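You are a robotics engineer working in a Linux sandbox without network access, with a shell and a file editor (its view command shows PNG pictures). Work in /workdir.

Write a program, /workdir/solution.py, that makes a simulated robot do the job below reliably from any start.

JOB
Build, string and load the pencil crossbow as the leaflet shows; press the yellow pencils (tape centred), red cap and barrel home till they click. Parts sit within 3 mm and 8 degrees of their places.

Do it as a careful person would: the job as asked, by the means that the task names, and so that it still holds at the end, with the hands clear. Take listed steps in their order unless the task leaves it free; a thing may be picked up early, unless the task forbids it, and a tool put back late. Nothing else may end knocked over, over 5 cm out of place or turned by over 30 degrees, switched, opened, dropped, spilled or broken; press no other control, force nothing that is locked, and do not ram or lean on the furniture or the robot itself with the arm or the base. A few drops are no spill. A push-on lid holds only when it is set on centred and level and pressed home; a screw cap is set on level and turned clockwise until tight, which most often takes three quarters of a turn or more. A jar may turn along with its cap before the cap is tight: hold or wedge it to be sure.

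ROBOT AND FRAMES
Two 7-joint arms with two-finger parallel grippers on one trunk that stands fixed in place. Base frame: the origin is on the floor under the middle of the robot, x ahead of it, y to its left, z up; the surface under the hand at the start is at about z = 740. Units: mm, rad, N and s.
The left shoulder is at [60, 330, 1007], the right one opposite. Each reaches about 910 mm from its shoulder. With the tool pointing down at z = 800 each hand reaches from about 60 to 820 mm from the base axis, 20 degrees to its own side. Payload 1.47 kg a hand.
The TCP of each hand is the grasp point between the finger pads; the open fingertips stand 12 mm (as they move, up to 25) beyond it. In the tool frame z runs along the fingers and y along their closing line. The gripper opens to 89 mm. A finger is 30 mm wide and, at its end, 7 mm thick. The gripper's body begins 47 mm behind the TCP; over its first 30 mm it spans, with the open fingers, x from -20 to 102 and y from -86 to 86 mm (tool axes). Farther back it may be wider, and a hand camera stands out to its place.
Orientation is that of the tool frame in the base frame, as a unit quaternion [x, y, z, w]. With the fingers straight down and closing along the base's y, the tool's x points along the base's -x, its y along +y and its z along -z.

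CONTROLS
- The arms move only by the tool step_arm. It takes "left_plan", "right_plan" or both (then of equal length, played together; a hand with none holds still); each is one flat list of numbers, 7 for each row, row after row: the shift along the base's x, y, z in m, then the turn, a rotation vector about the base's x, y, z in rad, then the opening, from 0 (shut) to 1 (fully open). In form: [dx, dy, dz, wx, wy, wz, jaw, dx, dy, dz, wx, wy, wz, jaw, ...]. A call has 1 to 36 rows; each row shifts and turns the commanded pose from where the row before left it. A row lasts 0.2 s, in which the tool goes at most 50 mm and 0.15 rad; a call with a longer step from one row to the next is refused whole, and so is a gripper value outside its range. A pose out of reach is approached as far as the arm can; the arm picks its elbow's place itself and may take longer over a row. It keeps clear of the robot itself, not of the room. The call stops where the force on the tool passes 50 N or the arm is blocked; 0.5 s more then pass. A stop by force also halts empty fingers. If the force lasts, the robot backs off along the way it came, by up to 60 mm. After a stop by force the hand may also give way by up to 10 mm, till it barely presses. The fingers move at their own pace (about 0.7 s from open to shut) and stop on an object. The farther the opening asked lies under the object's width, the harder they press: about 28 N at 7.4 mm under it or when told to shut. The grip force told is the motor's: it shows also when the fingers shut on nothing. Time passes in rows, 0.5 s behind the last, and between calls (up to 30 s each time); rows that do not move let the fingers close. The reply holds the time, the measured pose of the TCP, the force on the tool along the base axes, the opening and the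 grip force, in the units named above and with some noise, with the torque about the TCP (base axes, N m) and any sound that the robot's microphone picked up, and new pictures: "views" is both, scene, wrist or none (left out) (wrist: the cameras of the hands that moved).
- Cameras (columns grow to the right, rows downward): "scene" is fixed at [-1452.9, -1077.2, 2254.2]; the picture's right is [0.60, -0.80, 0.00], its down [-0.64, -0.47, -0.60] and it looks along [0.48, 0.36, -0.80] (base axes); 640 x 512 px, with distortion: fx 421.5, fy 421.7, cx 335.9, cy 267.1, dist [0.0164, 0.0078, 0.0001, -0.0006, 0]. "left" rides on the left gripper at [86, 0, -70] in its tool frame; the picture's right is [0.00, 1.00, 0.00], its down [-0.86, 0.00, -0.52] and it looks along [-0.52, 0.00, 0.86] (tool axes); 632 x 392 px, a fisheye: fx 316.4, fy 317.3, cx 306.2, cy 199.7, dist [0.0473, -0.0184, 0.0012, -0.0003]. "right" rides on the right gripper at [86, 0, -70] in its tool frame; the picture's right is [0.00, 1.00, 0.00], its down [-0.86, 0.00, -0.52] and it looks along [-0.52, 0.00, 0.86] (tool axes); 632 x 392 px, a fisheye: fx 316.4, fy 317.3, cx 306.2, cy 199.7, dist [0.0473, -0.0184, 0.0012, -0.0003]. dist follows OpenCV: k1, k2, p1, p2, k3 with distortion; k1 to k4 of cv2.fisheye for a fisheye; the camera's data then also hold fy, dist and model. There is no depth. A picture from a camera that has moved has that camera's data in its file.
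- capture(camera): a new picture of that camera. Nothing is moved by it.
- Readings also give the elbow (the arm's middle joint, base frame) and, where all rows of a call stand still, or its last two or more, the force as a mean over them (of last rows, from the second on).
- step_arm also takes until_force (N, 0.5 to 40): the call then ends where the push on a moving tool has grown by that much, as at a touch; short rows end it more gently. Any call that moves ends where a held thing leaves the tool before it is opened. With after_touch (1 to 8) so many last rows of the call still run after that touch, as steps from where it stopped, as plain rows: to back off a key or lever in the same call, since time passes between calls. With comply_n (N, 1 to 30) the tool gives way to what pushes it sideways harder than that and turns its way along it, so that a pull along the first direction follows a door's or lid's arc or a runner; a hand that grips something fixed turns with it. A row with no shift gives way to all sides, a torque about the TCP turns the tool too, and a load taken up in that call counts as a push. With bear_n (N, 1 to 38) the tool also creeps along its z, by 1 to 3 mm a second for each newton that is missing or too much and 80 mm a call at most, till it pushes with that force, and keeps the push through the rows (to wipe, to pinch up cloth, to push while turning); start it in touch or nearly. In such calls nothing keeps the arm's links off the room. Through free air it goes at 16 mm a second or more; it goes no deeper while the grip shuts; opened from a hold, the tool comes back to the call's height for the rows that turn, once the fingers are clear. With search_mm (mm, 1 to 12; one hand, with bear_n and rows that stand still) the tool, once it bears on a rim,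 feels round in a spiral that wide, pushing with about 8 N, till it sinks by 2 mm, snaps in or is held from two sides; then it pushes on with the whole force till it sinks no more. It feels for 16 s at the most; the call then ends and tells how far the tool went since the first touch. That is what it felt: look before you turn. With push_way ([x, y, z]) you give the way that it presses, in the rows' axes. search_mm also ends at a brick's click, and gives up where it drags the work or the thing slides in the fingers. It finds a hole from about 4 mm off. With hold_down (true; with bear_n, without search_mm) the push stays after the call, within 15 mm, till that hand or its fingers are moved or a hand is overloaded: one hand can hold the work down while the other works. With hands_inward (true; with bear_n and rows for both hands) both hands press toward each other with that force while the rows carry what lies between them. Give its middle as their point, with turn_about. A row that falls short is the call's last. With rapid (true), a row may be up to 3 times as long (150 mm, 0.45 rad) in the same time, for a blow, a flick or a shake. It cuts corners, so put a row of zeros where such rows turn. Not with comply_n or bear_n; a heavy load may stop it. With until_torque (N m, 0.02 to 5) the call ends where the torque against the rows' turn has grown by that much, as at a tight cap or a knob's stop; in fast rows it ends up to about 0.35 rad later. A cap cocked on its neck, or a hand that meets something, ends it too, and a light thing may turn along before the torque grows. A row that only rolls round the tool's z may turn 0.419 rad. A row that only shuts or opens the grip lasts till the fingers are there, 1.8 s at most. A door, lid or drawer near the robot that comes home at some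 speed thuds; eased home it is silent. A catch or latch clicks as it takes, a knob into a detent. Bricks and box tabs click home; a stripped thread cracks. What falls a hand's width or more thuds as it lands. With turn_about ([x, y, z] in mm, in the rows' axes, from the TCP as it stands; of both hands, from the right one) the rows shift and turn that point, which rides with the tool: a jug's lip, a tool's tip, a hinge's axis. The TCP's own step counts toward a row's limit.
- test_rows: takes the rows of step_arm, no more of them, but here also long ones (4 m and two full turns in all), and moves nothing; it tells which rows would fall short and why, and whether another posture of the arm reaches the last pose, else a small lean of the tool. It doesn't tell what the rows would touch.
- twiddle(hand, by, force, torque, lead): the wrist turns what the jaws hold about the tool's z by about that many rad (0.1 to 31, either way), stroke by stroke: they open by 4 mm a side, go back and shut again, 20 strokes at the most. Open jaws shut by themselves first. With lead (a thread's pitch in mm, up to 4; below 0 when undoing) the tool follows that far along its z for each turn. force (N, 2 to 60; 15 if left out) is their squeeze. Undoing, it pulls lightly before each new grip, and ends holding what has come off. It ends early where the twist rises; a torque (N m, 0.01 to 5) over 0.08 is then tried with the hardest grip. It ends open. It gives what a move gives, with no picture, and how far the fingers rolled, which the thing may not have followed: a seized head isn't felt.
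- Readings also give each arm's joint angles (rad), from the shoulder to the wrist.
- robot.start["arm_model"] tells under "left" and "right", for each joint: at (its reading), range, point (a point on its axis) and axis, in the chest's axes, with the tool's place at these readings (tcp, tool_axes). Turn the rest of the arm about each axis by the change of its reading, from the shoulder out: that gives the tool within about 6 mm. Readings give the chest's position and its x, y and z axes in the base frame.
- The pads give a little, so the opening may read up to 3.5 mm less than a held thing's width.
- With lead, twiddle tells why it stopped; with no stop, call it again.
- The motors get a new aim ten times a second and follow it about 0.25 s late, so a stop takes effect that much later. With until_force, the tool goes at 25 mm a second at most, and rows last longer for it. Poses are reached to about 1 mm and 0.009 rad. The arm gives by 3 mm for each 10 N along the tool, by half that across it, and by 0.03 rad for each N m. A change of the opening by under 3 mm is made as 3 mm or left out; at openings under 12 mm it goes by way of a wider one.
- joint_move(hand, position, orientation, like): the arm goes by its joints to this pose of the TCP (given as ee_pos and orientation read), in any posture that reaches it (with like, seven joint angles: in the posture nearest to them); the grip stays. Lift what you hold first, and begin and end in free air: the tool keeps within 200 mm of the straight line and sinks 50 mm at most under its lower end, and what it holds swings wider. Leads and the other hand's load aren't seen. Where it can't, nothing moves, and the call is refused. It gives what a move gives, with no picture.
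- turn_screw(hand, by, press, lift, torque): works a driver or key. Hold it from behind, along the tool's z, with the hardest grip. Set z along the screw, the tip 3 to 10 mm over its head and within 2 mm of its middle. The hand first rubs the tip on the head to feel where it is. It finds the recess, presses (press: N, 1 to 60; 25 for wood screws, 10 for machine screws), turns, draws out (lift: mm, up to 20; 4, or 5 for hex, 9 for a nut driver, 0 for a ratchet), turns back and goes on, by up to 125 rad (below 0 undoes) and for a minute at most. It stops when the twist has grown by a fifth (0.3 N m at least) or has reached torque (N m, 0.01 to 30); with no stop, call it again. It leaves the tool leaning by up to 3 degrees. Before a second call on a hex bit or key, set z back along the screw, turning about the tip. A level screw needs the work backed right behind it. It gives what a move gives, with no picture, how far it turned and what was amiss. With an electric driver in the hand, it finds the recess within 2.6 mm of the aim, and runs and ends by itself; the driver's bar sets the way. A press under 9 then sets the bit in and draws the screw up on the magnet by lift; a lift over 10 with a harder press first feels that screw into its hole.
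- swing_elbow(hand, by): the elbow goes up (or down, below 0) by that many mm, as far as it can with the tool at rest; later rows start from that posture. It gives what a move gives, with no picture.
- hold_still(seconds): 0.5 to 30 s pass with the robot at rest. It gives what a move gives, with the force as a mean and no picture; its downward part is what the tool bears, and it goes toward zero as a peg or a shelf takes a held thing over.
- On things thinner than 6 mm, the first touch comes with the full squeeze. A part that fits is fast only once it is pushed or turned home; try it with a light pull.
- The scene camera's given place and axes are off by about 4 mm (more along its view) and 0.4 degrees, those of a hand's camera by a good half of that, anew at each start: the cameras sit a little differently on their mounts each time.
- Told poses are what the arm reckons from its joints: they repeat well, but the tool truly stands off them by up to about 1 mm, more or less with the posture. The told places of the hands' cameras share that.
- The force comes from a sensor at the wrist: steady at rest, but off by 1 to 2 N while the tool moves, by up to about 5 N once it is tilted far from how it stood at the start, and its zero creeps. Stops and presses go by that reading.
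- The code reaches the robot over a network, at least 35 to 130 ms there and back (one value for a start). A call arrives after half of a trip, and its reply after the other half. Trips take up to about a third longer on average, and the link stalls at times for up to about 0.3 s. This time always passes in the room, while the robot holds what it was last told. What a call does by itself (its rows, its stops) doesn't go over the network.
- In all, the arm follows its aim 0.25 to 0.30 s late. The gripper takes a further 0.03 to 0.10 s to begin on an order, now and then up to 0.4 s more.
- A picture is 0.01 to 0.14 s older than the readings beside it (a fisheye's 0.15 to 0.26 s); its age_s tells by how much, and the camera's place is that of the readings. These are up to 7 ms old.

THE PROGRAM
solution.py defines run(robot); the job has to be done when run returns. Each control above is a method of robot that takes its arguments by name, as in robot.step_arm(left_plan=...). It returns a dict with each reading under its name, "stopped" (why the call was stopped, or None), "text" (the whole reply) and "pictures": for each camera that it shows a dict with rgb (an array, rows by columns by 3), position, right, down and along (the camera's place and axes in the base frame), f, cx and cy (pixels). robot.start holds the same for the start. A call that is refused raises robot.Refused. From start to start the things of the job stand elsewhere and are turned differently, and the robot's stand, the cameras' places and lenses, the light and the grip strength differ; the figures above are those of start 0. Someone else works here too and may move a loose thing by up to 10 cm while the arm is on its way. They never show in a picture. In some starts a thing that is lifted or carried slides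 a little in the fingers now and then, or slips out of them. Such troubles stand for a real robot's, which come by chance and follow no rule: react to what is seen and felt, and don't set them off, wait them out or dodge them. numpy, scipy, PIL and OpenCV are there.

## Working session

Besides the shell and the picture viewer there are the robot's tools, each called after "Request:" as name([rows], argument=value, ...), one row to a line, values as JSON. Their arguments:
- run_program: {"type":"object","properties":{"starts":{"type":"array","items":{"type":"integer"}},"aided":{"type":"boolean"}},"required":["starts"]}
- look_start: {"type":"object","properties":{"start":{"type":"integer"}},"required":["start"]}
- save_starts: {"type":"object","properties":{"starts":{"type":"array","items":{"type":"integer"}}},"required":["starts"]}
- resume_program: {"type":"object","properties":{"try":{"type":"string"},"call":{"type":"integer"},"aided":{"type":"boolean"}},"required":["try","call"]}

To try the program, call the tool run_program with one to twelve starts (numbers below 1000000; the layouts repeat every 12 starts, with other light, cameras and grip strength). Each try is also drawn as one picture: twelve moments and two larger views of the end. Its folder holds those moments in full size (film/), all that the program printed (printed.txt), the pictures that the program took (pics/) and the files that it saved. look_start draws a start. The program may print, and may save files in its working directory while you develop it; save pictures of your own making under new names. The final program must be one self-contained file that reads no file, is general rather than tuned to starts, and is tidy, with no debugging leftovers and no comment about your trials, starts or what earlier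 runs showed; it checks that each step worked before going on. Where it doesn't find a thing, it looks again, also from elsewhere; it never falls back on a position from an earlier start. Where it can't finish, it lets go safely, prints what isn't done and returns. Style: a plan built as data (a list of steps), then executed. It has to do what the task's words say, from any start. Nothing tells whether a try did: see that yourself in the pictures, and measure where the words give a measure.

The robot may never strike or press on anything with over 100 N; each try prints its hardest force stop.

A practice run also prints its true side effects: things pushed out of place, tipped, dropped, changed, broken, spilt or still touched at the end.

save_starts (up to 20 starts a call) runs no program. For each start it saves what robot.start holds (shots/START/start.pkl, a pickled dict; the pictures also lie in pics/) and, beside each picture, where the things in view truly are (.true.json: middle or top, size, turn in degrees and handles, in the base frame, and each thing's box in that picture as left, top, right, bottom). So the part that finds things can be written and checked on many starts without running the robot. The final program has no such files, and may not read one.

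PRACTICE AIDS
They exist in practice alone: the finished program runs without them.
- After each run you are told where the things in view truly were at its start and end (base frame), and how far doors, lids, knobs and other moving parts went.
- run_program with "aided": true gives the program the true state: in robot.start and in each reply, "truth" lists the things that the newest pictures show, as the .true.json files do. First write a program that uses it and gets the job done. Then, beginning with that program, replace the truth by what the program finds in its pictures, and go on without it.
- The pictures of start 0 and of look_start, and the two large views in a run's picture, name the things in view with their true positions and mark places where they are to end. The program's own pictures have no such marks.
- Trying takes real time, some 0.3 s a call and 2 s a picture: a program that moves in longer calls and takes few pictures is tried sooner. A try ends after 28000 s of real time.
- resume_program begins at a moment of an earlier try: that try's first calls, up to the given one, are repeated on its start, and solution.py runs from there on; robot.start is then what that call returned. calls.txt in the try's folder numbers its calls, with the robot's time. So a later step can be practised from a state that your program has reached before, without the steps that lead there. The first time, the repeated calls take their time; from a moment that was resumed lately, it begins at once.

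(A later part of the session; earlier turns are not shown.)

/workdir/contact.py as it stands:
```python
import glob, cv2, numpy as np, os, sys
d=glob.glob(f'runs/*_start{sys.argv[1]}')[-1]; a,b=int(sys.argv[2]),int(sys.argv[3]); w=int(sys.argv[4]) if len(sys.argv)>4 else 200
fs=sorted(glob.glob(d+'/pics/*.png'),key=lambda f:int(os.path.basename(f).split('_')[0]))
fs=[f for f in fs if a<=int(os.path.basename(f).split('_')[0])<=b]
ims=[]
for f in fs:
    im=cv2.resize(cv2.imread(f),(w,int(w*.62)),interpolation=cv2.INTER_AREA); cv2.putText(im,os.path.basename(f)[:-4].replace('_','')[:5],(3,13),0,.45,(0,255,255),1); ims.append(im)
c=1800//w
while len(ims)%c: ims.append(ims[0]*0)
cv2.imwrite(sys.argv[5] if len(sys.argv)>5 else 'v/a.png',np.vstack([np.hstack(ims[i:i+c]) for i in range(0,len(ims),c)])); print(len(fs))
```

Request:
run_program(starts=[204,205,206,207,208,209,210,211,212,213,214,215])

```text
start 204: the program ran to its end; ended at 1612 s after 1235 calls; force stops 0; side effects: none; picture: runs/036_start204/film.png
truly, at the start (base frame, mm): crossbow jig middle [391.0, 184.0, 774.0], turned -94.0 degrees; stock pencil middle [384.0, 457.0, 765.0], turned 2.0 degrees; stock pencil middle [385.0, 417.0, 765.0], turned 2.0 degrees; cross saddle middle [350.0, -267.0, 750.0], turned -61.0 degrees; wound band middle [530.0, 202.0, 746.0], turned -32.0 degrees; wound band middle [405.0, -88.0, 755.0], turned -90.0 degrees; banded clothes peg middle [334.0, -55.0, 763.0], turned 116.0 degrees; string tip middle [333.0, 24.0, 751.0], turned 16.0 degrees; string tip middle [350.0, -7.0, 763.0], turned 101.0 degrees; eraser-tipped dart middle [320.0, 375.0, 766.0], turned -178.0 degrees; taped pencil middle [382.0, 537.0, 765.0], turned -88.0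 degrees; taped pencil middle [383.0, 497.0, 765.0], turned -88.0 degrees; cross cap middle [551.0, -160.0, 754.0], turned 111.0 degrees; short barrel middle [446.0, 378.0, 765.0], turned 2.0 degrees; clip board middle [400.0, -103.0, 750.0], turned -90.0 degrees; bowstring middle [327.0, 5.0, 753.0]
truly, at the end (base frame, mm): crossbow jig middle [338.0, 178.0, 774.0], turned -97.0 degrees; stock pencil middle [336.0, 196.0, 804.0], turned -97.0 degrees; stock pencil middle [344.0, 195.0, 804.0], turned -97.0 degrees; cross saddle middle [333.0, 134.0, 798.0], turned -7.0 degrees; wound band middle [279.0, 140.0, 796.0], turned -97.0 degrees; wound band middle [385.0, 127.0, 796.0], turned -96.0 degrees; banded clothes peg middle [349.0, 281.0, 811.0], turned -97.0 degrees; string tip middle [254.0, 143.0, 804.0], turned -97.0 degrees; string tip middle [411.0, 124.0, 804.0], turned 83.0 degrees; eraser-tipped dart middle [326.0, 76.0, 814.0], turned -97.0 degrees; taped pencil middle [333.0, 137.0, 797.0], turned -97.0 degrees; taped pencil middle [332.0, 129.0, 797.0], turned -97.0 degrees; cross cap middle [331.0, 115.0, 810.0], turned -97.0 degrees; short barrel middle [327.0, 85.0, 815.0], turned -97.0 degrees; pencil board middle [374.0, 457.0, 753.0], turned -88.0 degrees; bowstring middle [332.0, 133.0, 816.0]
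Setback with the saddle: the jig was not made out.
The crossbow is built, strung and loaded.

start 205: the program ran to its end; ended at 1888 s after 1408 calls; force stops 0; side effects: none; picture: runs/036_start205/film.png
truly, at the start (base frame, mm): crossbow jig middle [515.0, 84.0, 774.0], turned -91.0 degrees; stock pencil middle [516.0, 369.0, 765.0], turned 16.0 degrees; stock pencil middle [527.0, 331.0, 765.0], turned 16.0 degrees; cross saddle middle [354.0, -292.0, 759.0], turned 41.0 degrees; wound band middle [644.0, 39.0, 746.0], turned 162.0 degrees; wound band middle [505.0, -188.0, 755.0], turned -90.0 degrees; banded clothes peg middle [432.0, -175.0, 763.0], turned 34.0 degrees; string tip middle [565.0, -117.0, 764.0], turned -109.0 degrees; string tip middle [591.0, -126.0, 763.0], turned 82.0 degrees; eraser-tipped dart middle [474.0, 275.0, 766.0], turned -164.0 degrees; taped pencil middle [495.0, 447.0, 765.0], turned -74.0 degrees; taped pencil middle [506.0, 408.0, 765.0], turned -74.0 degrees; cross cap middle [374.0, -365.0, 748.0], turned -178.0 degrees; short barrel middle [596.0, 308.0, 765.0], turned 16.0 degrees; bowstring middle [573.0, -111.0, 759.0]; clip board middle [500.0, -203.0, 750.0], turned -90.0 degrees
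truly, at the end (base frame, mm): crossbow jig middle [509.0, 80.0, 774.0], turned -94.0 degrees; stock pencil middle [506.0, 99.0, 804.0], turned -94.0 degrees; stock pencil middle [514.0, 98.0, 804.0], turned -94.0 degrees; cross saddle middle [506.0, 35.0, 798.0], turned 86.0 degrees; wound band middle [454.0, 39.0, 796.0], turned -94.0 degrees; wound band middle [559.0, 32.0, 796.0], turned -93.0 degrees; banded clothes peg middle [516.0, 184.0, 811.0], turned -94.0 degrees; string tip middle [427.0, 41.0, 804.0], turned -94.0 degrees; string tip middle [584.0, 30.0, 804.0], turned 86.0 degrees; eraser-tipped dart middle [490.0, -53.0, 764.0], turned -91.0 degrees; taped pencil middle [506.0, 40.0, 797.0], turned -94.0 degrees; taped pencil middle [506.0, 31.0, 797.0], turned -94.0 degrees; cross cap middle [504.0, 16.0, 810.0], turned -94.0 degrees; short barrel middle [502.0, -14.0, 815.0], turned -94.0 degrees; pencil board middle [507.0, 366.0, 753.0], turned -75.0 degrees
Setback with the first yellow pencil: the yellow does not sit in the fingers as it should.
Setback with the second yellow pencil: the yellow does not sit in the fingers as it should.
Setback with the left band: the fingers did not get hold of the band.
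Setback with the dart: the dart does not sit in the fingers as it should.
Setback with the dart: the dart did not meet its guides.
Setback with the dart: the left hand found no way to its aim.
Setback with the dart: the left hand found no way to its aim.
Setback with the dart: the left hand found no way to its aim.
Setback with the dart: the left hand found no way to its aim.
Setback with the dart: the left hand found no way to its aim.
Stopped because the left hand found no way to its aim. Not done: load dart; confirm right tip; confirm peg

start 206: the program ran to its end; ended at 1743 s after 1368 calls; force stops 1, the hardest at 50 N; side effects: none; picture: runs/036_start206/film.png
truly, at the start (base frame, mm): crossbow jig middle [472.0, 41.0, 774.0], turned -93.0 degrees; stock pencil middle [484.0, 309.0, 765.0], turned 7.0 degrees; stock pencil middle [489.0, 270.0, 765.0], turned 7.0 degrees; cross saddle middle [613.0, -85.0, 750.0], turned -12.0 degrees; wound band middle [307.0, -100.0, 746.0], turned -178.0 degrees; wound band middle [455.0, -238.0, 755.0], turned -90.0 degrees; banded clothes peg middle [505.0, -317.0, 758.0], turned -27.0 degrees; string tip middle [658.0, -323.0, 750.0], turned 111.0 degrees; string tip middle [646.0, -377.0, 748.0], turned 127.0 degrees; eraser-tipped dart middle [429.0, 221.0, 766.0], turned -173.0 degrees; taped pencil middle [474.0, 389.0, 765.0], turned -83.0 degrees; taped pencil middle [479.0, 349.0, 765.0], turned -83.0 degrees; cross cap middle [339.0, -424.0, 748.0], turned -28.0 degrees; short barrel middle [554.0, 237.0, 765.0], turned 7.0 degrees; clip board middle [450.0, -253.0, 750.0], turned -90.0 degrees; pencil board middle [474.0, 308.0, 753.0], turned -83.0 degrees
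truly, at the end (base frame, mm): crossbow jig middle [470.0, 40.0, 774.0], turned -93.0 degrees; stock pencil middle [467.0, 58.0, 804.0], turned -93.0 degrees; stock pencil middle [475.0, 58.0, 804.0], turned -93.0 degrees; wound band middle [416.0, -2.0, 796.0], turned -92.0 degrees; wound band middle [521.0, -8.0, 796.0], turned -93.0 degrees; banded clothes peg middle [476.0, 143.0, 811.0], turned -93.0 degrees; string tip middle [389.0, -1.0, 804.0], turned -93.0 degrees; string tip middle [546.0, -9.0, 804.0], turned 87.0 degrees; eraser-tipped dart middle [466.0, -62.0, 814.0], turned -93.0 degrees; taped pencil middle [468.0, -1.0, 797.0], turned -93.0 degrees; taped pencil middle [468.0, -9.0, 797.0], turned -93.0 degrees; cross cap middle [467.0, -24.0, 810.0], turned -93.0 degrees; short barrel middle [466.0, -54.0, 815.0], turned -93.0 degrees; pencil board middle [474.0, 308.0, 753.0], turned -83.0 degrees; clip board middle [450.0, -253.0, 750.0], turned -90.0 degrees
Setback with the first yellow pencil: the first yellow pencil is not in its place.
Setback with the barrel: a hand ran into something.
The crossbow is built, strung and loaded.

start 207: the program ran to its end; ended at 1504 s after 1207 calls; force stops 0; side effects: none; picture: runs/036_start207/film.png
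truly, at the start (base frame, mm): crossbow jig middle [531.0, 130.0, 774.0], turned -76.0 degrees; stock pencil middle [494.0, 421.0, 765.0], turned 2.0 degrees; stock pencil middle [495.0, 381.0, 765.0], turned 2.0 degrees; cross saddle middle [690.0, -257.0, 750.0], turned 95.0 degrees; wound band middle [610.0, -324.0, 746.0], turned 137.0 degrees; wound band middle [498.0, -127.0, 755.0], turned -92.0 degrees; banded clothes peg middle [350.0, -219.0, 763.0], turned -49.0 degrees; string tip middle [523.0, -112.0, 763.0], turned 56.0 degrees; string tip middle [587.0, -170.0, 757.0], turned 18.0 degrees; eraser-tipped dart middle [430.0, 339.0, 766.0], turned -178.0 degrees; taped pencil middle [491.0, 501.0, 765.0], turned -88.0 degrees; taped pencil middle [492.0, 461.0, 765.0], turned -88.0 degrees; cross cap middle [577.0, -67.0, 757.0], turned -91.0 degrees; short barrel middle [556.0, 342.0, 765.0], turned 2.0 degrees; pencil board middle [484.0, 420.0, 753.0], turned -88.0 degrees; bowstring middle [544.0, -155.0, 753.0]
truly, at the end (base frame, mm): crossbow jig middle [530.0, 129.0, 774.0], turned -76.0 degrees; stock pencil middle [522.0, 146.0, 804.0], turned -76.0 degrees; stock pencil middle [530.0, 148.0, 804.0], turned -76.0 degrees; cross saddle middle [541.0, 86.0, 798.0], turned -166.0 degrees; wound band middle [592.0, 98.0, 796.0], turned 104.0 degrees; wound band middle [490.0, 72.0, 796.0], turned -76.0 degrees; banded clothes peg middle [505.0, 230.0, 811.0], turned -76.0 degrees; string tip middle [617.0, 105.0, 804.0], turned 104.0 degrees; string tip middle [464.0, 66.0, 804.0], turned -76.0 degrees; eraser-tipped dart middle [555.0, 30.0, 814.0], turned -76.0 degrees; taped pencil middle [540.0, 89.0, 797.0], turned -76.0 degrees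; taped pencil middle [542.0, 81.0, 797.0], turned -76.0 degrees; cross cap middle [545.0, 67.0, 810.0], turned -76.0 degrees; short barrel middle [553.0, 38.0, 815.0], turned -76.0 degrees; pencil board middle [484.0, 420.0, 753.0], turned -88.0 degrees
The crossbow is built, strung and loaded.

start 208: the program ran to its end; ended at 1519 s after 1189 calls; force stops 0; side effects: none; picture: runs/036_start208/film.png
truly, at the start (base frame, mm): crossbow jig middle [445.0, 134.0, 774.0], turned -95.0 degrees; stock pencil middle [437.0, 396.0, 765.0], turned 3.0 degrees; stock pencil middle [439.0, 356.0, 765.0], turned 3.0 degrees; cross saddle middle [430.0, -296.0, 758.0], turned -127.0 degrees; wound band middle [307.0, 218.0, 746.0], turned 77.0 degrees; wound band middle [438.0, -167.0, 755.0], turned -89.0 degrees; banded clothes peg middle [336.0, -249.0, 763.0], turned 1.0 degrees; string tip middle [552.0, 13.0, 751.0], turned -65.0 degrees; string tip middle [406.0, -11.0, 751.0], turned -111.0 degrees; eraser-tipped dart middle [374.0, 313.0, 766.0], turned -177.0 degrees; taped pencil middle [433.0, 476.0, 765.0], turned -87.0 degrees; taped pencil middle [435.0, 436.0, 765.0], turned -87.0 degrees; cross cap middle [736.0, -222.0, 748.0], turned 124.0 degrees; short barrel middle [501.0, 318.0, 765.0], turned 3.0 degrees; clip board middle [433.0, -182.0, 750.0], turned -89.0 degrees; bowstring middle [479.0, -15.0, 743.0]
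truly, at the end (base frame, mm): crossbow jig middle [443.0, 132.0, 774.0], turned -96.0 degrees; stock pencil middle [441.0, 151.0, 804.0], turned -96.0 degrees; stock pencil middle [449.0, 150.0, 804.0], turned -96.0 degrees; cross saddle middle [438.0, 88.0, 798.0], turned -96.0 degrees; wound band middle [385.0, 93.0, 796.0], turned 84.0 degrees; wound band middle [492.0, 81.0, 796.0], turned -96.0 degrees; banded clothes peg middle [455.0, 235.0, 811.0], turned -96.0 degrees; string tip middle [516.0, 79.0, 804.0], turned 84.0 degrees; string tip middle [360.0, 96.0, 804.0], turned -96.0 degrees; eraser-tipped dart middle [432.0, 30.0, 814.0], turned -96.0 degrees; taped pencil middle [439.0, 92.0, 797.0], turned -96.0 degrees; taped pencil middle [438.0, 83.0, 797.0], turned -96.0 degrees; cross cap middle [436.0, 69.0, 810.0], turned -96.0 degrees; short barrel middle [433.0, 39.0, 815.0], turned -96.0 degrees; pencil board middle [427.0, 395.0, 753.0], turned -87.0 degrees
The crossbow is built, strung and loaded.

start 209: the program ran to its end; ended at 1573 s after 1208 calls; force stops 0; side effects: none; picture: runs/036_start209/film.png
truly, at the start (base frame, mm): crossbow jig middle [622.0, 64.0, 774.0], turned -89.0 degrees; stock pencil middle [633.0, 360.0, 765.0], turned 10.0 degrees; stock pencil middle [640.0, 321.0, 765.0], turned 10.0 degrees; cross saddle middle [781.0, -33.0, 750.0], turned 25.0 degrees; wound band middle [528.0, -211.0, 755.0], turned -11.0 degrees; wound band middle [581.0, -190.0, 755.0], turned -94.0 degrees; banded clothes peg middle [634.0, -353.0, 750.0], turned -180.0 degrees; string tip middle [626.0, -81.0, 751.0], turned -23.0 degrees; string tip middle [552.0, -74.0, 753.0], turned -10.0 degrees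; eraser-tipped dart middle [581.0, 269.0, 766.0], turned -170.0 degrees; taped pencil middle [619.0, 439.0, 765.0], turned -80.0 degrees; taped pencil middle [626.0, 399.0, 765.0], turned -80.0 degrees; cross cap middle [677.0, -189.0, 757.0], turned 40.0 degrees; short barrel middle [706.0, 291.0, 765.0], turned 10.0 degrees; clip board middle [575.0, -204.0, 750.0], turned -94.0 degrees; pencil board middle [623.0, 358.0, 753.0], turned -80.0 degrees
truly, at the end (base frame, mm): crossbow jig middle [622.0, 64.0, 774.0], turned -89.0 degrees; stock pencil middle [618.0, 82.0, 804.0], turned -89.0 degrees; stock pencil middle [626.0, 83.0, 804.0], turned -89.0 degrees; cross saddle middle [624.0, 20.0, 798.0], turned 91.0 degrees; wound band middle [678.0, 20.0, 796.0], turned 91.0 degrees; wound band middle [570.0, 19.0, 796.0], turned -89.0 degrees; banded clothes peg middle [621.0, 168.0, 811.0], turned -89.0 degrees; string tip middle [702.0, 21.0, 804.0], turned 91.0 degrees; string tip middle [545.0, 18.0, 804.0], turned -89.0 degrees; eraser-tipped dart middle [625.0, -38.0, 814.0], turned -89.0 degrees; taped pencil middle [623.0, 24.0, 797.0], turned -89.0 degrees; taped pencil middle [623.0, 15.0, 797.0], turned -89.0 degrees; cross cap middle [624.0, 1.0, 810.0], turned -89.0 degrees; short barrel middle [625.0, -29.0, 815.0], turned -89.0 degrees
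The crossbow is built, strung and loaded.

start 210: the program ran to its end; ended at 1549 s after 1167 calls; force stops 0; side effects: none; picture: runs/036_start210/film.png
truly, at the start (base frame, mm): crossbow jig middle [482.0, 93.0, 774.0], turned -91.0 degrees; stock pencil middle [485.0, 366.0, 765.0], turned 7.0 degrees; stock pencil middle [490.0, 327.0, 765.0], turned 7.0 degrees; cross saddle middle [431.0, -72.0, 755.0], turned -92.0 degrees; wound band middle [357.0, 76.0, 746.0], turned 101.0 degrees; wound band middle [436.0, -179.0, 755.0], turned -93.0 degrees; banded clothes peg middle [517.0, -216.0, 763.0], turned 68.0 degrees; string tip middle [369.0, -90.0, 766.0], turned 132.0 degrees; string tip middle [355.0, -235.0, 763.0], turned 129.0 degrees; eraser-tipped dart middle [430.0, 279.0, 766.0], turned -173.0 degrees; taped pencil middle [475.0, 446.0, 765.0], turned -83.0 degrees; taped pencil middle [480.0, 406.0, 765.0], turned -83.0 degrees; cross cap middle [677.0, -305.0, 748.0], turned -110.0 degrees; short barrel middle [555.0, 294.0, 765.0], turned 7.0 degrees; bowstring middle [362.0, -162.0, 775.0]; clip board middle [431.0, -193.0, 750.0], turned -93.0 degrees
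truly, at the end (base frame, mm): crossbow jig middle [482.0, 92.0, 774.0], turned -91.0 degrees; stock pencil middle [478.0, 111.0, 804.0], turned -91.0 degrees; stock pencil middle [486.0, 110.0, 804.0], turned -91.0 degrees; cross saddle middle [481.0, 48.0, 798.0], turned -91.0 degrees; wound band middle [427.0, 48.0, 796.0], turned 89.0 degrees; wound band middle [535.0, 47.0, 796.0], turned -90.0 degrees; banded clothes peg middle [484.0, 196.0, 811.0], turned -92.0 degrees; string tip middle [402.0, 48.0, 804.0], turned -91.0 degrees; string tip middle [559.0, 46.0, 804.0], turned 89.0 degrees; eraser-tipped dart middle [480.0, -11.0, 814.0], turned -90.0 degrees; taped pencil middle [481.0, 51.0, 797.0], turned -91.0 degrees; taped pencil middle [481.0, 43.0, 797.0], turned -91.0 degrees; cross cap middle [480.0, 29.0, 810.0], turned -91.0 degrees; short barrel middle [480.0, -1.0, 815.0], turned -91.0 degrees; pencil board middle [475.0, 365.0, 753.0], turned -83.0 degrees
The crossbow is built, strung and loaded.

start 211: the program ran to its end; ended at 1506 s after 1173 calls; force stops 0; side effects: none; picture: runs/036_start211/film.png
truly, at the start (base frame, mm): crossbow jig middle [444.0, 185.0, 774.0], turned -85.0 degrees; stock pencil middle [450.0, 474.0, 765.0], turned -6.0 degrees; stock pencil middle [445.0, 434.0, 765.0], turned -6.0 degrees; cross saddle middle [506.0, -166.0, 759.0], turned -63.0 degrees; wound band middle [266.0, 1.0, 746.0], turned -93.0 degrees; wound band middle [429.0, -76.0, 755.0], turned -92.0 degrees; banded clothes peg middle [364.0, -261.0, 754.0], turned -32.0 degrees; string tip middle [562.0, 81.0, 752.0], turned 5.0 degrees; string tip middle [547.0, 50.0, 748.0], turned -37.0 degrees;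 eraser-tipped dart middle [375.0, 402.0, 766.0], turned 174.0 degrees; taped pencil middle [459.0, 553.0, 765.0], turned -96.0 degrees; taped pencil middle [454.0, 514.0, 765.0], turned -96.0 degrees; cross cap middle [607.0, 247.0, 748.0], turned -153.0 degrees; short barrel middle [500.0, 387.0, 765.0], turned -6.0 degrees; bowstring middle [564.0, 94.0, 751.0]; pencil board middle [440.0, 475.0, 753.0], turned -96.0 degrees
truly, at the end (base frame, mm): crossbow jig middle [439.0, 180.0, 774.0], turned -89.0 degrees; stock pencil middle [434.0, 198.0, 804.0], turned -88.0 degrees; stock pencil middle [442.0, 199.0, 804.0], turned -88.0 degrees; cross saddle middle [440.0, 136.0, 798.0], turned 1.0 degrees; wound band middle [386.0, 134.0, 796.0], turned -88.0 degrees; wound band middle [494.0, 137.0, 796.0], turned -88.0 degrees; banded clothes peg middle [435.0, 284.0, 811.0], turned -88.0 degrees; string tip middle [361.0, 134.0, 804.0], turned -89.0 degrees; string tip middle [518.0, 138.0, 804.0], turned 92.0 degrees; eraser-tipped dart middle [442.0, 78.0, 814.0], turned -89.0 degrees; taped pencil middle [440.0, 140.0, 797.0], turned -89.0 degrees; taped pencil middle [440.0, 131.0, 797.0], turned -89.0 degrees; cross cap middle [440.0, 117.0, 810.0], turned -89.0 degrees; short barrel middle [441.0, 87.0, 815.0], turned -89.0 degrees; pencil board middle [440.0, 474.0, 753.0], turned -97.0 degrees
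The crossbow is built, strung and loaded.

start 212: the program ran to its end; ended at 1548 s after 1156 calls; force stops 0; side effects: none; picture: runs/036_start212/film.png
truly, at the start (base frame, mm): crossbow jig middle [394.0, 36.0, 774.0], turned -97.0 degrees; stock pencil middle [394.0, 326.0, 765.0], turned 5.0 degrees; stock pencil middle [397.0, 286.0, 765.0], turned 5.0 degrees; cross saddle middle [403.0, -379.0, 756.0], turned -106.0 degrees; wound band middle [553.0, 83.0, 746.0], turned -82.0 degrees; wound band middle [396.0, -246.0, 755.0], turned -92.0 degrees; banded clothes peg middle [292.0, -184.0, 763.0], turned 158.0 degrees; string tip middle [340.0, -236.0, 767.0], turned -149.0 degrees; string tip middle [313.0, -251.0, 765.0], turned 147.0 degrees; eraser-tipped dart middle [334.0, 240.0, 766.0], turned -175.0 degrees; taped pencil middle [387.0, 405.0, 765.0], turned -85.0 degrees; taped pencil middle [390.0, 366.0, 765.0], turned -85.0 degrees; cross cap middle [504.0, -180.0, 757.0], turned 164.0 degrees; short barrel middle [460.0, 250.0, 765.0], turned 5.0 degrees; crossbow leaflet middle [720.0, 42.0, 873.0], turned -92.0 degrees; bowstring middle [330.0, -254.0, 758.0]
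truly, at the end (base frame, mm): crossbow jig middle [395.0, 35.0, 774.0], turned -96.0 degrees; stock pencil middle [393.0, 53.0, 804.0], turned -96.0 degrees; stock pencil middle [401.0, 53.0, 804.0], turned -96.0 degrees; cross saddle middle [391.0, -9.0, 798.0], turned -96.0 degrees; wound band middle [337.0, -4.0, 796.0], turned -95.0 degrees; wound band middle [445.0, -15.0, 796.0], turned -97.0 degrees; banded clothes peg middle [406.0, 138.0, 811.0], turned -96.0 degrees; string tip middle [469.0, -18.0, 804.0], turned 84.0 degrees; string tip middle [312.0, -1.0, 804.0], turned -96.0 degrees; eraser-tipped dart middle [385.0, -67.0, 814.0], turned -96.0 degrees; taped pencil middle [391.0, -6.0, 797.0], turned -96.0 degrees; taped pencil middle [390.0, -14.0, 797.0], turned -96.0 degrees; cross cap middle [389.0, -28.0, 810.0], turned -96.0 degrees; short barrel middle [386.0, -58.0, 815.0], turned -96.0 degrees; pencil board middle [384.0, 324.0, 753.0], turned -85.0 degrees; clip board middle [390.0, -262.0, 750.0], turned -91.0 degrees
The crossbow is built, strung and loaded.

start 213: the program ran to its end; ended at 1582 s after 1242 calls; force stops 0; side effects: none; picture: runs/036_start213/film.png
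truly, at the start (base frame, mm): crossbow jig middle [481.0, 129.0, 774.0], turned -83.0 degrees; stock pencil middle [468.0, 427.0, 765.0], turned 8.0 degrees; stock pencil middle [474.0, 387.0, 765.0], turned 8.0 degrees; cross saddle middle [646.0, 34.0, 750.0], turned 79.0 degrees; wound band middle [410.0, -318.0, 746.0], turned -127.0 degrees; wound band middle [455.0, -138.0, 755.0], turned -90.0 degrees; banded clothes peg middle [304.0, 12.0, 754.0], turned -125.0 degrees; string tip middle [651.0, -227.0, 751.0], turned 15.0 degrees; string tip middle [553.0, -239.0, 763.0], turned 61.0 degrees; eraser-tipped dart middle [414.0, 338.0, 766.0], turned -172.0 degrees; taped pencil middle [457.0, 506.0, 765.0], turned -82.0 degrees; taped pencil middle [463.0, 466.0, 765.0], turned -82.0 degrees; cross cap middle [574.0, -293.0, 750.0], turned -56.0 degrees; short barrel middle [539.0, 355.0, 765.0], turned 8.0 degrees; clip board middle [450.0, -153.0, 750.0], turned -90.0 degrees; pencil board middle [459.0, 425.0, 753.0], turned -82.0 degrees
truly, at the end (base frame, mm): crossbow jig middle [482.0, 127.0, 774.0], turned -82.0 degrees; stock pencil middle [476.0, 144.0, 804.0], turned -82.0 degrees; stock pencil middle [484.0, 145.0, 804.0], turned -82.0 degrees; cross saddle middle [489.0, 83.0, 798.0], turned 98.0 degrees; wound band middle [540.0, 90.0, 796.0], turned -81.0 degrees; wound band middle [436.0, 75.0, 796.0], turned -82.0 degrees; banded clothes peg middle [468.0, 230.0, 811.0], turned -82.0 degrees; string tip middle [411.0, 71.0, 804.0], turned -82.0 degrees; string tip middle [566.0, 94.0, 804.0], turned 98.0 degrees; eraser-tipped dart middle [497.0, 26.0, 814.0], turned -82.0 degrees; taped pencil middle [488.0, 87.0, 797.0], turned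 -82.0 degrees; taped pencil middle [489.0, 78.0, 797.0], turned -82.0 degrees; cross cap middle [491.0, 64.0, 810.0], turned -82.0 degrees; short barrel middle [496.0, 34.0, 815.0], turned -81.0 degrees; pencil board middle [459.0, 425.0, 753.0], turned -82.0 degrees
Setback with the dart: the dart slipped out of the fingers.
The crossbow is built, strung and loaded.

start 214: the program ran to its end; ended at 1685 s after 1262 calls; force stops 0; side effects: none; picture: runs/036_start214/film.png
truly, at the start (base frame, mm): crossbow jig middle [476.0, 135.0, 774.0], turned -88.0 degrees; stock pencil middle [479.0, 429.0, 765.0], turned 12.0 degrees; stock pencil middle [487.0, 390.0, 765.0], turned 12.0 degrees; cross saddle middle [290.0, -185.0, 759.0], turned 113.0 degrees; wound band middle [378.0, -338.0, 746.0], turned 87.0 degrees; wound band middle [434.0, -128.0, 755.0], turned -88.0 degrees; banded clothes peg middle [634.0, -228.0, 754.0], turned 80.0 degrees; string tip middle [588.0, -70.0, 763.0], turned -113.0 degrees; string tip middle [573.0, -159.0, 763.0], turned 171.0 degrees; eraser-tipped dart middle [431.0, 336.0, 766.0], turned -168.0 degrees; taped pencil middle [462.0, 507.0, 765.0], turned -78.0 degrees; taped pencil middle [470.0, 468.0, 765.0], turned -78.0 degrees; cross cap middle [309.0, -261.0, 753.0], turned -157.0 degrees; short barrel middle [555.0, 362.0, 765.0], turned 12.0 degrees; clip board middle [429.0, -144.0, 750.0], turned -88.0 degrees; bowstring middle [555.0, -105.0, 764.0]
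truly, at the end (base frame, mm): crossbow jig middle [475.0, 134.0, 774.0], turned -88.0 degrees; stock pencil middle [471.0, 152.0, 804.0], turned -88.0 degrees; stock pencil middle [479.0, 153.0, 804.0], turned -88.0 degrees; cross saddle middle [477.0, 90.0, 798.0], turned -178.0 degrees; wound band middle [530.0, 91.0, 796.0], turned 92.0 degrees; wound band middle [424.0, 88.0, 796.0], turned -88.0 degrees; banded clothes peg middle [472.0, 238.0, 811.0], turned -88.0 degrees; string tip middle [555.0, 92.0, 804.0], turned 92.0 degrees; string tip middle [398.0, 87.0, 804.0], turned -88.0 degrees; eraser-tipped dart middle [478.0, 31.0, 814.0], turned -88.0 degrees; taped pencil middle [476.0, 94.0, 797.0], turned -88.0 degrees; taped pencil middle [477.0, 85.0, 797.0], turned -88.0 degrees; cross cap middle [477.0, 71.0, 810.0], turned -88.0 degrees; short barrel middle [478.0, 41.0, 815.0], turned -88.0 degrees; pencil board middle [469.0, 426.0, 753.0], turned -78.0 degrees
Setback with the right tip: the tip slipped out of the fingers.
The crossbow is built, strung and loaded.

start 215: the program ran to its end; ended at 1639 s after 1220 calls; force stops 0; side effects: none; picture: runs/036_start215/film.png
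truly, at the start (base frame, mm): crossbow jig middle [415.0, 72.0, 774.0], turned -90.0 degrees; stock pencil middle [406.0, 356.0, 765.0], turned 14.0 degrees; stock pencil middle [416.0, 317.0, 765.0], turned 14.0 degrees; cross saddle middle [565.0, 37.0, 750.0], turned -160.0 degrees; wound band middle [259.0, 42.0, 746.0], turned 103.0 degrees; wound band middle [400.0, -193.0, 755.0], turned -90.0 degrees; banded clothes peg middle [336.0, -309.0, 763.0], turned 174.0 degrees; string tip middle [381.0, -163.0, 763.0], turned 20.0 degrees; string tip middle [395.0, -107.0, 765.0], turned 132.0 degrees; eraser-tipped dart middle [362.0, 262.0, 766.0], turned -166.0 degrees; taped pencil middle [387.0, 433.0, 765.0], turned -76.0 degrees; taped pencil middle [396.0, 395.0, 765.0], turned -76.0 degrees; cross cap middle [653.0, -225.0, 748.0], turned -166.0 degrees; short barrel middle [485.0, 292.0, 765.0], turned 14.0 degrees; clip board middle [395.0, -208.0, 750.0], turned -90.0 degrees; bowstring middle [398.0, -115.0, 760.0]
truly, at the end (base frame, mm): crossbow jig middle [415.0, 72.0, 774.0], turned -90.0 degrees; stock pencil middle [411.0, 90.0, 804.0], turned -90.0 degrees; stock pencil middle [419.0, 90.0, 804.0], turned -90.0 degrees; wound band middle [361.0, 27.0, 796.0], turned 89.0 degrees; wound band middle [469.0, 28.0, 796.0], turned -90.0 degrees; banded clothes peg middle [415.0, 176.0, 811.0], turned -90.0 degrees; string tip middle [494.0, 27.0, 804.0], turned 90.0 degrees; string tip middle [336.0, 27.0, 804.0], turned -90.0 degrees; eraser-tipped dart middle [415.0, -31.0, 814.0], turned -89.0 degrees; taped pencil middle [415.0, 31.0, 797.0], turned -90.0 degrees; taped pencil middle [415.0, 23.0, 797.0], turned -90.0 degrees; cross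 cap middle [416.0, 8.0, 810.0], turned -90.0 degrees; short barrel middle [416.0, -22.0, 815.0], turned -90.0 degrees; pencil board middle [397.0, 353.0, 753.0], turned -76.0 degrees; clip board middle [395.0, -208.0, 750.0], turned -90.0 degrees
The crossbow is built, strung and loaded.
```

```bash
cd /workdir && export OMP_NUM_THREADS=1 && cp -r src bak/src_o && cp solution.py bak/solution_036.py && ls runs/036_start205/pics/*.png | xargs -n1 basename | sort -n | tail -48 | tr '\n' ' '; python contact.py 205 1200 2000 300 v/a.png; sed -n 1,76p src/f_cell.py; sed -n 138,330p src/f_cell.py
```

```text
1139_left.png 1142_left.png 1145_left.png 1155_right.png 1174_right.png 1206_right.png 1217_right.png 1220_right.png 1223_right.png 1226_right.png 1229_right.png 1232_right.png 1240_left.png 1243_left.png 1247_left.png 1260_left.png 1281_right.png 1284_right.png 1292_left.png 1302_left.png 1316_right.png 1319_right.png 1322_right.png 1325_right.png 1340_left.png 1343_left.png 1347_left.png 1350_left.png 1357_right.png 1360_right.png 1363_right.png 1366_right.png 1370_right.png 1373_right.png 1390_right.png 1393_right.png 1408_left.png 1411_left.png 1415_left.png 1418_left.png 1425_right.png 1428_right.png 1431_right.png 1434_right.png 1438_right.png 1441_right.png 1458_right.png 1461_right.png 43
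# ---------------------------------------------------------------- knowing the table, and getting about over it

# x, y, z and yaw of the hands' views of the whole table
SURVEY = {"left": [(330, 400, 990, 36), (560, 400, 1045, 32), (560, 130, 1045, 2), (330, 130, 990, 0)],
          "right": [(330, -340, 990, -26), (560, -340, 1045, -25), (560, -100, 1045, 0), (330, -80, 990, 0)]}
# Views of one point: turn and lean of the hand, then the point's polar angle, side angle and distance from the camera
CALIBRATION = [(0, 0, 20, 0, 200), (0, 25, 25, 0, 170), (55, 0, 30, 20, 150), (115, 0, 35, -15, 150), (175, 0, 35, 10, 150)]
CLOSE_UP = [(0, 0, 18, -28, 165), (0, 0, 18, 28, 165), (0, 0, 40, 0, 165)]
ROD_VIEWS = [(0, 0, 24, -22, 195), (0, 0, 24, 22, 195)]
CHECK_VIEWS = [(0, 0, 22, -25, 160), (0, 0, 22, 25, 160)]
SEARCH_ORDER = ("saddle", "cap", "tip", "yellow", "green", "barrel", "dart", "peg", "band")
# Margins round the boards, along x and y: where the parts are laid out, and where the table ends
LAID_OUT, TABLE_TOP = (-15, 200, -130, 60), (-25, 260, -170, 120)
WALL = 305.0  # from the middle of the rack to the wall on its left, at the least
SLIDING = (5, 5, 0.01, 1e-4, 1e-4, 0.04)


def around(point, reach):
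    return point[0] - reach, point[0] + reach, point[1] - reach, point[1] + reach


def lifted(hand, T, z):
    """A tool pose brought up to a height, and in toward the shoulder as far as the arm's reach asks."""
    T = raised(T, max(z - T[2, 3], 0))
    wrist = apply(T, [0, 0, -WRIST]) - SHOULDER[hand]
    excess = np.linalg.norm(wrist[:2]) - np.sqrt(max((REACH - 8) ** 2 - wrist[2] ** 2, 0))
    return shift(*-unit(wrist[:2]) * max(excess, 0)) @ T


class Cell:
    """What is known of the things on the table: the furniture, the loose parts and those that are built in."""

    def __init__(self, robot, kinds):
        self.rig = Rig(robot)
        self.arms = self.rig.arms
        self.kinds = kinds
        self.furniture, self.built, self.loose = {}, {}, []
        self.decoys, self.spoilt = [], []
        self.surveys = self.misses = self.attempt = self.clicks = 0
        self.holder = self.combed = self.unverified = None

    def bodies(self, without=()):
        return [b for b in [*self.furniture.values(), *self.built.values(), *self.loose] if b not in without]

    def jig(self):
        return self.furniture["jig"].T

    def move_furniture(self, kind, T):
        log("      moved", kind, rel(self.furniture[kind].T, T))
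        for part in self.built.values() if kind == "jig" else ():
            part.T = T @ inverse(self.jig()) @ part.T
        self.furniture[kind].T = T

    # ------------------------------------------------------------ free room

    def room(self, arm, T, opening, limit=12.0, load=None, without=(), alone=False):
        """How far the hand at a pose, with its load, is from all else, up to a limit. Alone, it has no other hand to mind."""
        obstacles, other = self.bodies(without), self.rig.other(arm)
        wall = self.furniture["rack"].T[1, 3] + WALL if "rack" in self.furniture else np.inf
        if not alone:
            obstacles += [Body(shape, other.tool()) for shape in hand_shapes(other.opening())]
        for mover in [Body(shape, T) for shape in hand_shapes(opening)] + ([Body(load.shape, T @ load.T)] if load else []):
            limit = min(clearance(mover, obstacles, limit), wall - apply(mover.T, mover.shape.corners)[:, 1].max())
            if limit < 0:
                break
        return limit

    def free(self, arm, poses, margin):
        """Whether the hand can go through poses, keeping as much of a margin as it has at their ends."""
        def room(T):
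            return self.room(arm, T, arm.opening(), margin, arm.load)

        least = min(room(arm.tool()), max(room(poses[-1]), 1.0)) - 1
        return all(room(T) > least for T in poses)

    # ------------------------------------------------------------ travel
    # ------------------------------------------------------------ looking

    def viewpoint(self, arm, point, yaw, lean, polar, side, distance):
        """A tool pose that is free and in reach, from which the camera sees a point as nearly as it can the way asked."""
        ray = unit([-np.sin(np.radians(polar)), np.tan(np.radians(side)), np.cos(np.radians(polar))])
        for farther, more in sorted(itertools.product((0, 20, 45), (0, 10, 20, 30)), key=sum):
            R = leaning(yaw, arm.bearing(point), lean + more)
            T = shift(*point - apply(R, arm.mount.place()[:3, 3] + (distance + farther) * ray)) @ R
            if self.room(arm, T, FULL_OPENING, 16) > 15 and self.room(arm, T, arm.jaw, 5) > 4 and arm.chain.posture(T) is not None:
                return T
        return None

    def inspect(self, arm, point, wishes, yaws=None):
        """Pictures of a point. After a miss they are taken from another side."""
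        if self.holder is None:
            self.park(self.rig.other(arm))
        side = 1 if arm.hand == "left" else -1
        if yaws is None:
            yaws = arm.bearing(point) + 180 + np.array([0, 110, -110, 55, -55, 150, -150])
            if np.linalg.norm(arm.tool()[:3, 3] - point) < 150:
                yaws = np.r_[stance(arm.tool())[6], yaws]
        choices = ([self.viewpoint(arm, point, yaw + side * wish[0], *wish[1:]) for wish in wishes] for yaw in np.roll(yaws, -self.misses))
        best = []
        for poses in choices:
            best = max(best, [T for T in poses if T is not None], key=len)
            if len(best) == len(wishes):
                break
        if not best:
            raise Failure("a place can't be seen from anywhere")
        views = []
        for T in best:
            self.travel(arm, T, FULL_OPENING)
            views.append(arm.look())
        return views

    def refit(self, kind, views, screens=(), reach=3):
        """Finds a piece of furniture again near where it was, be it a little turned. Tells whether it was there."""
        known = self.furniture[kind]
        screens, best = self.bodies([known]) + list(screens), None
        for yaw, span in ((0, reach), (1.6, max(reach, 6)), (-1.6, max(reach, 6))):
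            body = Part(kind, known.T @ turn(EZ, yaw), SLIDING)
            align(body, views, grid(span, span, 0), screens, most=400)
            fit([body], views, (4, 3, 2, 1.5), screens)
            log("      refit", kind, round(body.score, 2), round(body.support), yaw)
            if best is None or body.score > best.score + 0.04:
                best = body
            if best.score > (0.68 if len(views) > 1 else 0.6):
                break
        if best.score > 0.42 and best.support > 40:
            self.move_furniture(kind, best.T)
            return True
        return False

    def survey(self):
        """Looks over the whole table, and finds the furniture and the parts that are missing."""
        views = []
        for hand, places in SURVEY.items():
            for x, y, z, yaw in places:
                self.travel(self.arms[hand], shift(x, y, z) @ turn(EZ, yaw) @ DOWN, FULL_OPENING)
                views.append(self.arms[hand].look())
            learn_wood(views[-len(places):])
        for kind in BOARDS + ("leaflet",):
            if kind not in self.furniture:
                self.furniture[kind] = find_furniture(kind, views, self.bodies())
                log("   furniture", kind, self.furniture[kind].middle(), round(heading(self.furniture[kind].T[:3, 0]), 1), round(self.furniture[kind].score, 2))
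            elif kind in BOARDS and not self.refit(kind, views, reach=8):
                self.move_furniture(kind, find_furniture(kind, views, [b for b in self.furniture.values() if b.kind != kind]).T)
        if not self.surveys:
            self.calibrate()
            for kind in BOARDS[1:]:
                self.refit(kind, views)
        self.spot_parts(views)
        self.surveys += 1

    def calibrate(self):
        point, views = apply(self.jig(), [-10, 0, 55]), []
        for hand, side in (("right", -1), ("left", 1)):
            arm = self.arms[hand]
            views += self.inspect(arm, point, CALIBRATION, [arm.bearing(point) + side * a for a in (30, 50, 75)])
        jig = calibrate(Part("jig", self.jig(), ON_TABLE), views)
        log("   calibrated", round(jig.score, 2), [arm.mount.error for arm in self.arms.values()])
        if jig.score < 0.6 or any(np.abs(arm.mount.error / Mount.SPREAD).max() > 5 for arm in self.arms.values()):
            self.furniture = {}
            for arm in self.arms.values():
                arm.mount.error = np.zeros_like(Mount.SPREAD)
            raise Failure("the jig was not made out")
        self.move_furniture("jig", jig.T)

    def span(self, boards, margins):
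        """The least and most x, and then y, of some boards with margins around them."""
        corners = np.vstack([apply(self.furniture[board].T, SHAPES[board].corners) for board in boards])
        return np.c_[corners.min(0), corners.max(0)][:2].ravel() + margins

    def spot_parts(self, views):
        """Looks for the parts that are missing: at first where they are laid out, later all over the table."""
        for kind in SEARCH_ORDER:
            area, heights = self.span(BOARDS, TABLE_TOP), (25, 17, 5, 33, 45, 57, 69)
            if not self.surveys:
                area, heights = (self.span(["rack"], 0), [25]) if kind in RODS else (self.span(BOARDS, LAID_OUT), [17])
            for _ in range(self.kinds.count(kind) - sum(part.kind == kind for part in self.bodies())):
                known = self.bodies() + [d for d in self.decoys if d.kind == kind][-3:]
                spots = sight(kind, views, area, known, heights, 8 if COLOURS[kind] == "rough" else 3 if self.surveys else 1)
                part = identify(kind, spots, views, self.bodies(), False)
                self.loose += [part] if part else []

    def make_out(self, guess, views, reach):
        """The part at or near a guess in close pictures, or None."""
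        known, spot = self.bodies([guess]) + [arm.load for arm in self.arms.values() if arm.load], guess.spot()
        area = np.clip(around(spot[:3, 3], reach), *self.span(BOARDS, TABLE_TOP).reshape(2, 2).repeat(2, 0).T) + [-4, 4, -4, 4]
        spots = sight(guess.kind, views, area, known, range(5, 76, 7))
        if guess.colour in HUES and guess.kind not in RODS:
            spots = [focused(sighted, guess.colour, views) for sighted in spots]
        if not spots or guess.colour == "rough" and apart(spots[0], spot)[0] > 5:
            spots.append(spot)
        part = identify(guess.kind, spots, views, known, True, guess.T)
        least = LEAST_MERIT[guess.kind] - 0.03 * min(self.misses, 4)
        return part if part and part.convincing() and part.merit > least else None

    def study(self, guess, arm):
        """Takes a close look at a loose part, and at those next to it. Gives the part as it truly lies, or None."""
        for _ in range(3):
            point = guess.middle()
            if guess.kind in RODS:
                aslant = sorted(heading(guess.T[:3, 0]) + np.arange(45, 360, 90), key=lambda yaw: -abs(wrap(yaw - arm.bearing(point))))
                views = self.inspect(arm, point, ROD_VIEWS, aslant)
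            else:
                views = self.inspect(arm, point, CLOSE_UP)
            for kind in BOARDS:
                if gap(guess, self.furniture[kind], 40) < 40:
                    self.refit(kind, views)
            part = self.make_out(guess, views, 18)
            if part is None or part.merit < LEAST_MERIT[part.kind] + 0.12:
                part = max(filter(None, [part, self.make_out(guess, views, 140)]), key=lambda part: part.merit, default=None)
            self.loose.remove(guess)
            if part is None:
                self.decoys.append(guess)
                self.misses += 1
                return None
            self.loose.append(part)
            if np.linalg.norm(part.middle() - point) < 30:
                break
            guess = part
        for other in [other for other in self.loose if other is not part and gap(part, other, 26) < 26]:
            seen = self.make_out(other, views, 12) or other
            other.T, other.score = seen.T, seen.score
            if gap(part, other, 0) < -3:
                self.loose.remove(other)
        log("   studied", part.kind, part.middle(), "tilt", round(angle(part.T[:3, 2], EZ), 1), "yaw", round(heading(part.T[:3, 0]), 1), round(part.score, 2), TRUTH(part))
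        return part

    def locate(self, kind, hands, near, besides=None):
        """A loose part of a kind, freshly studied: the one nearest to a point."""
        for _ in range(7):
            guesses = [part for part in self.loose if part.kind == kind and part is not besides]
            if not guesses:
                self.survey()
                continue
            guess = min(guesses, key=lambda part: np.linalg.norm(part.middle() - near))
            part = self.study(guess, self.handiest(guess.middle(), hands))
            if part:
                return part
        raise Failure(f"no {kind} was found")

    def handiest(self, point, hands=HANDS):
        """The arm that reaches a point best, those named being preferred."""
        return self.arms[min(HANDS, key=lambda h: np.linalg.norm((point - SHOULDER[h])[:2]) - 250 * (h in hands))]
```

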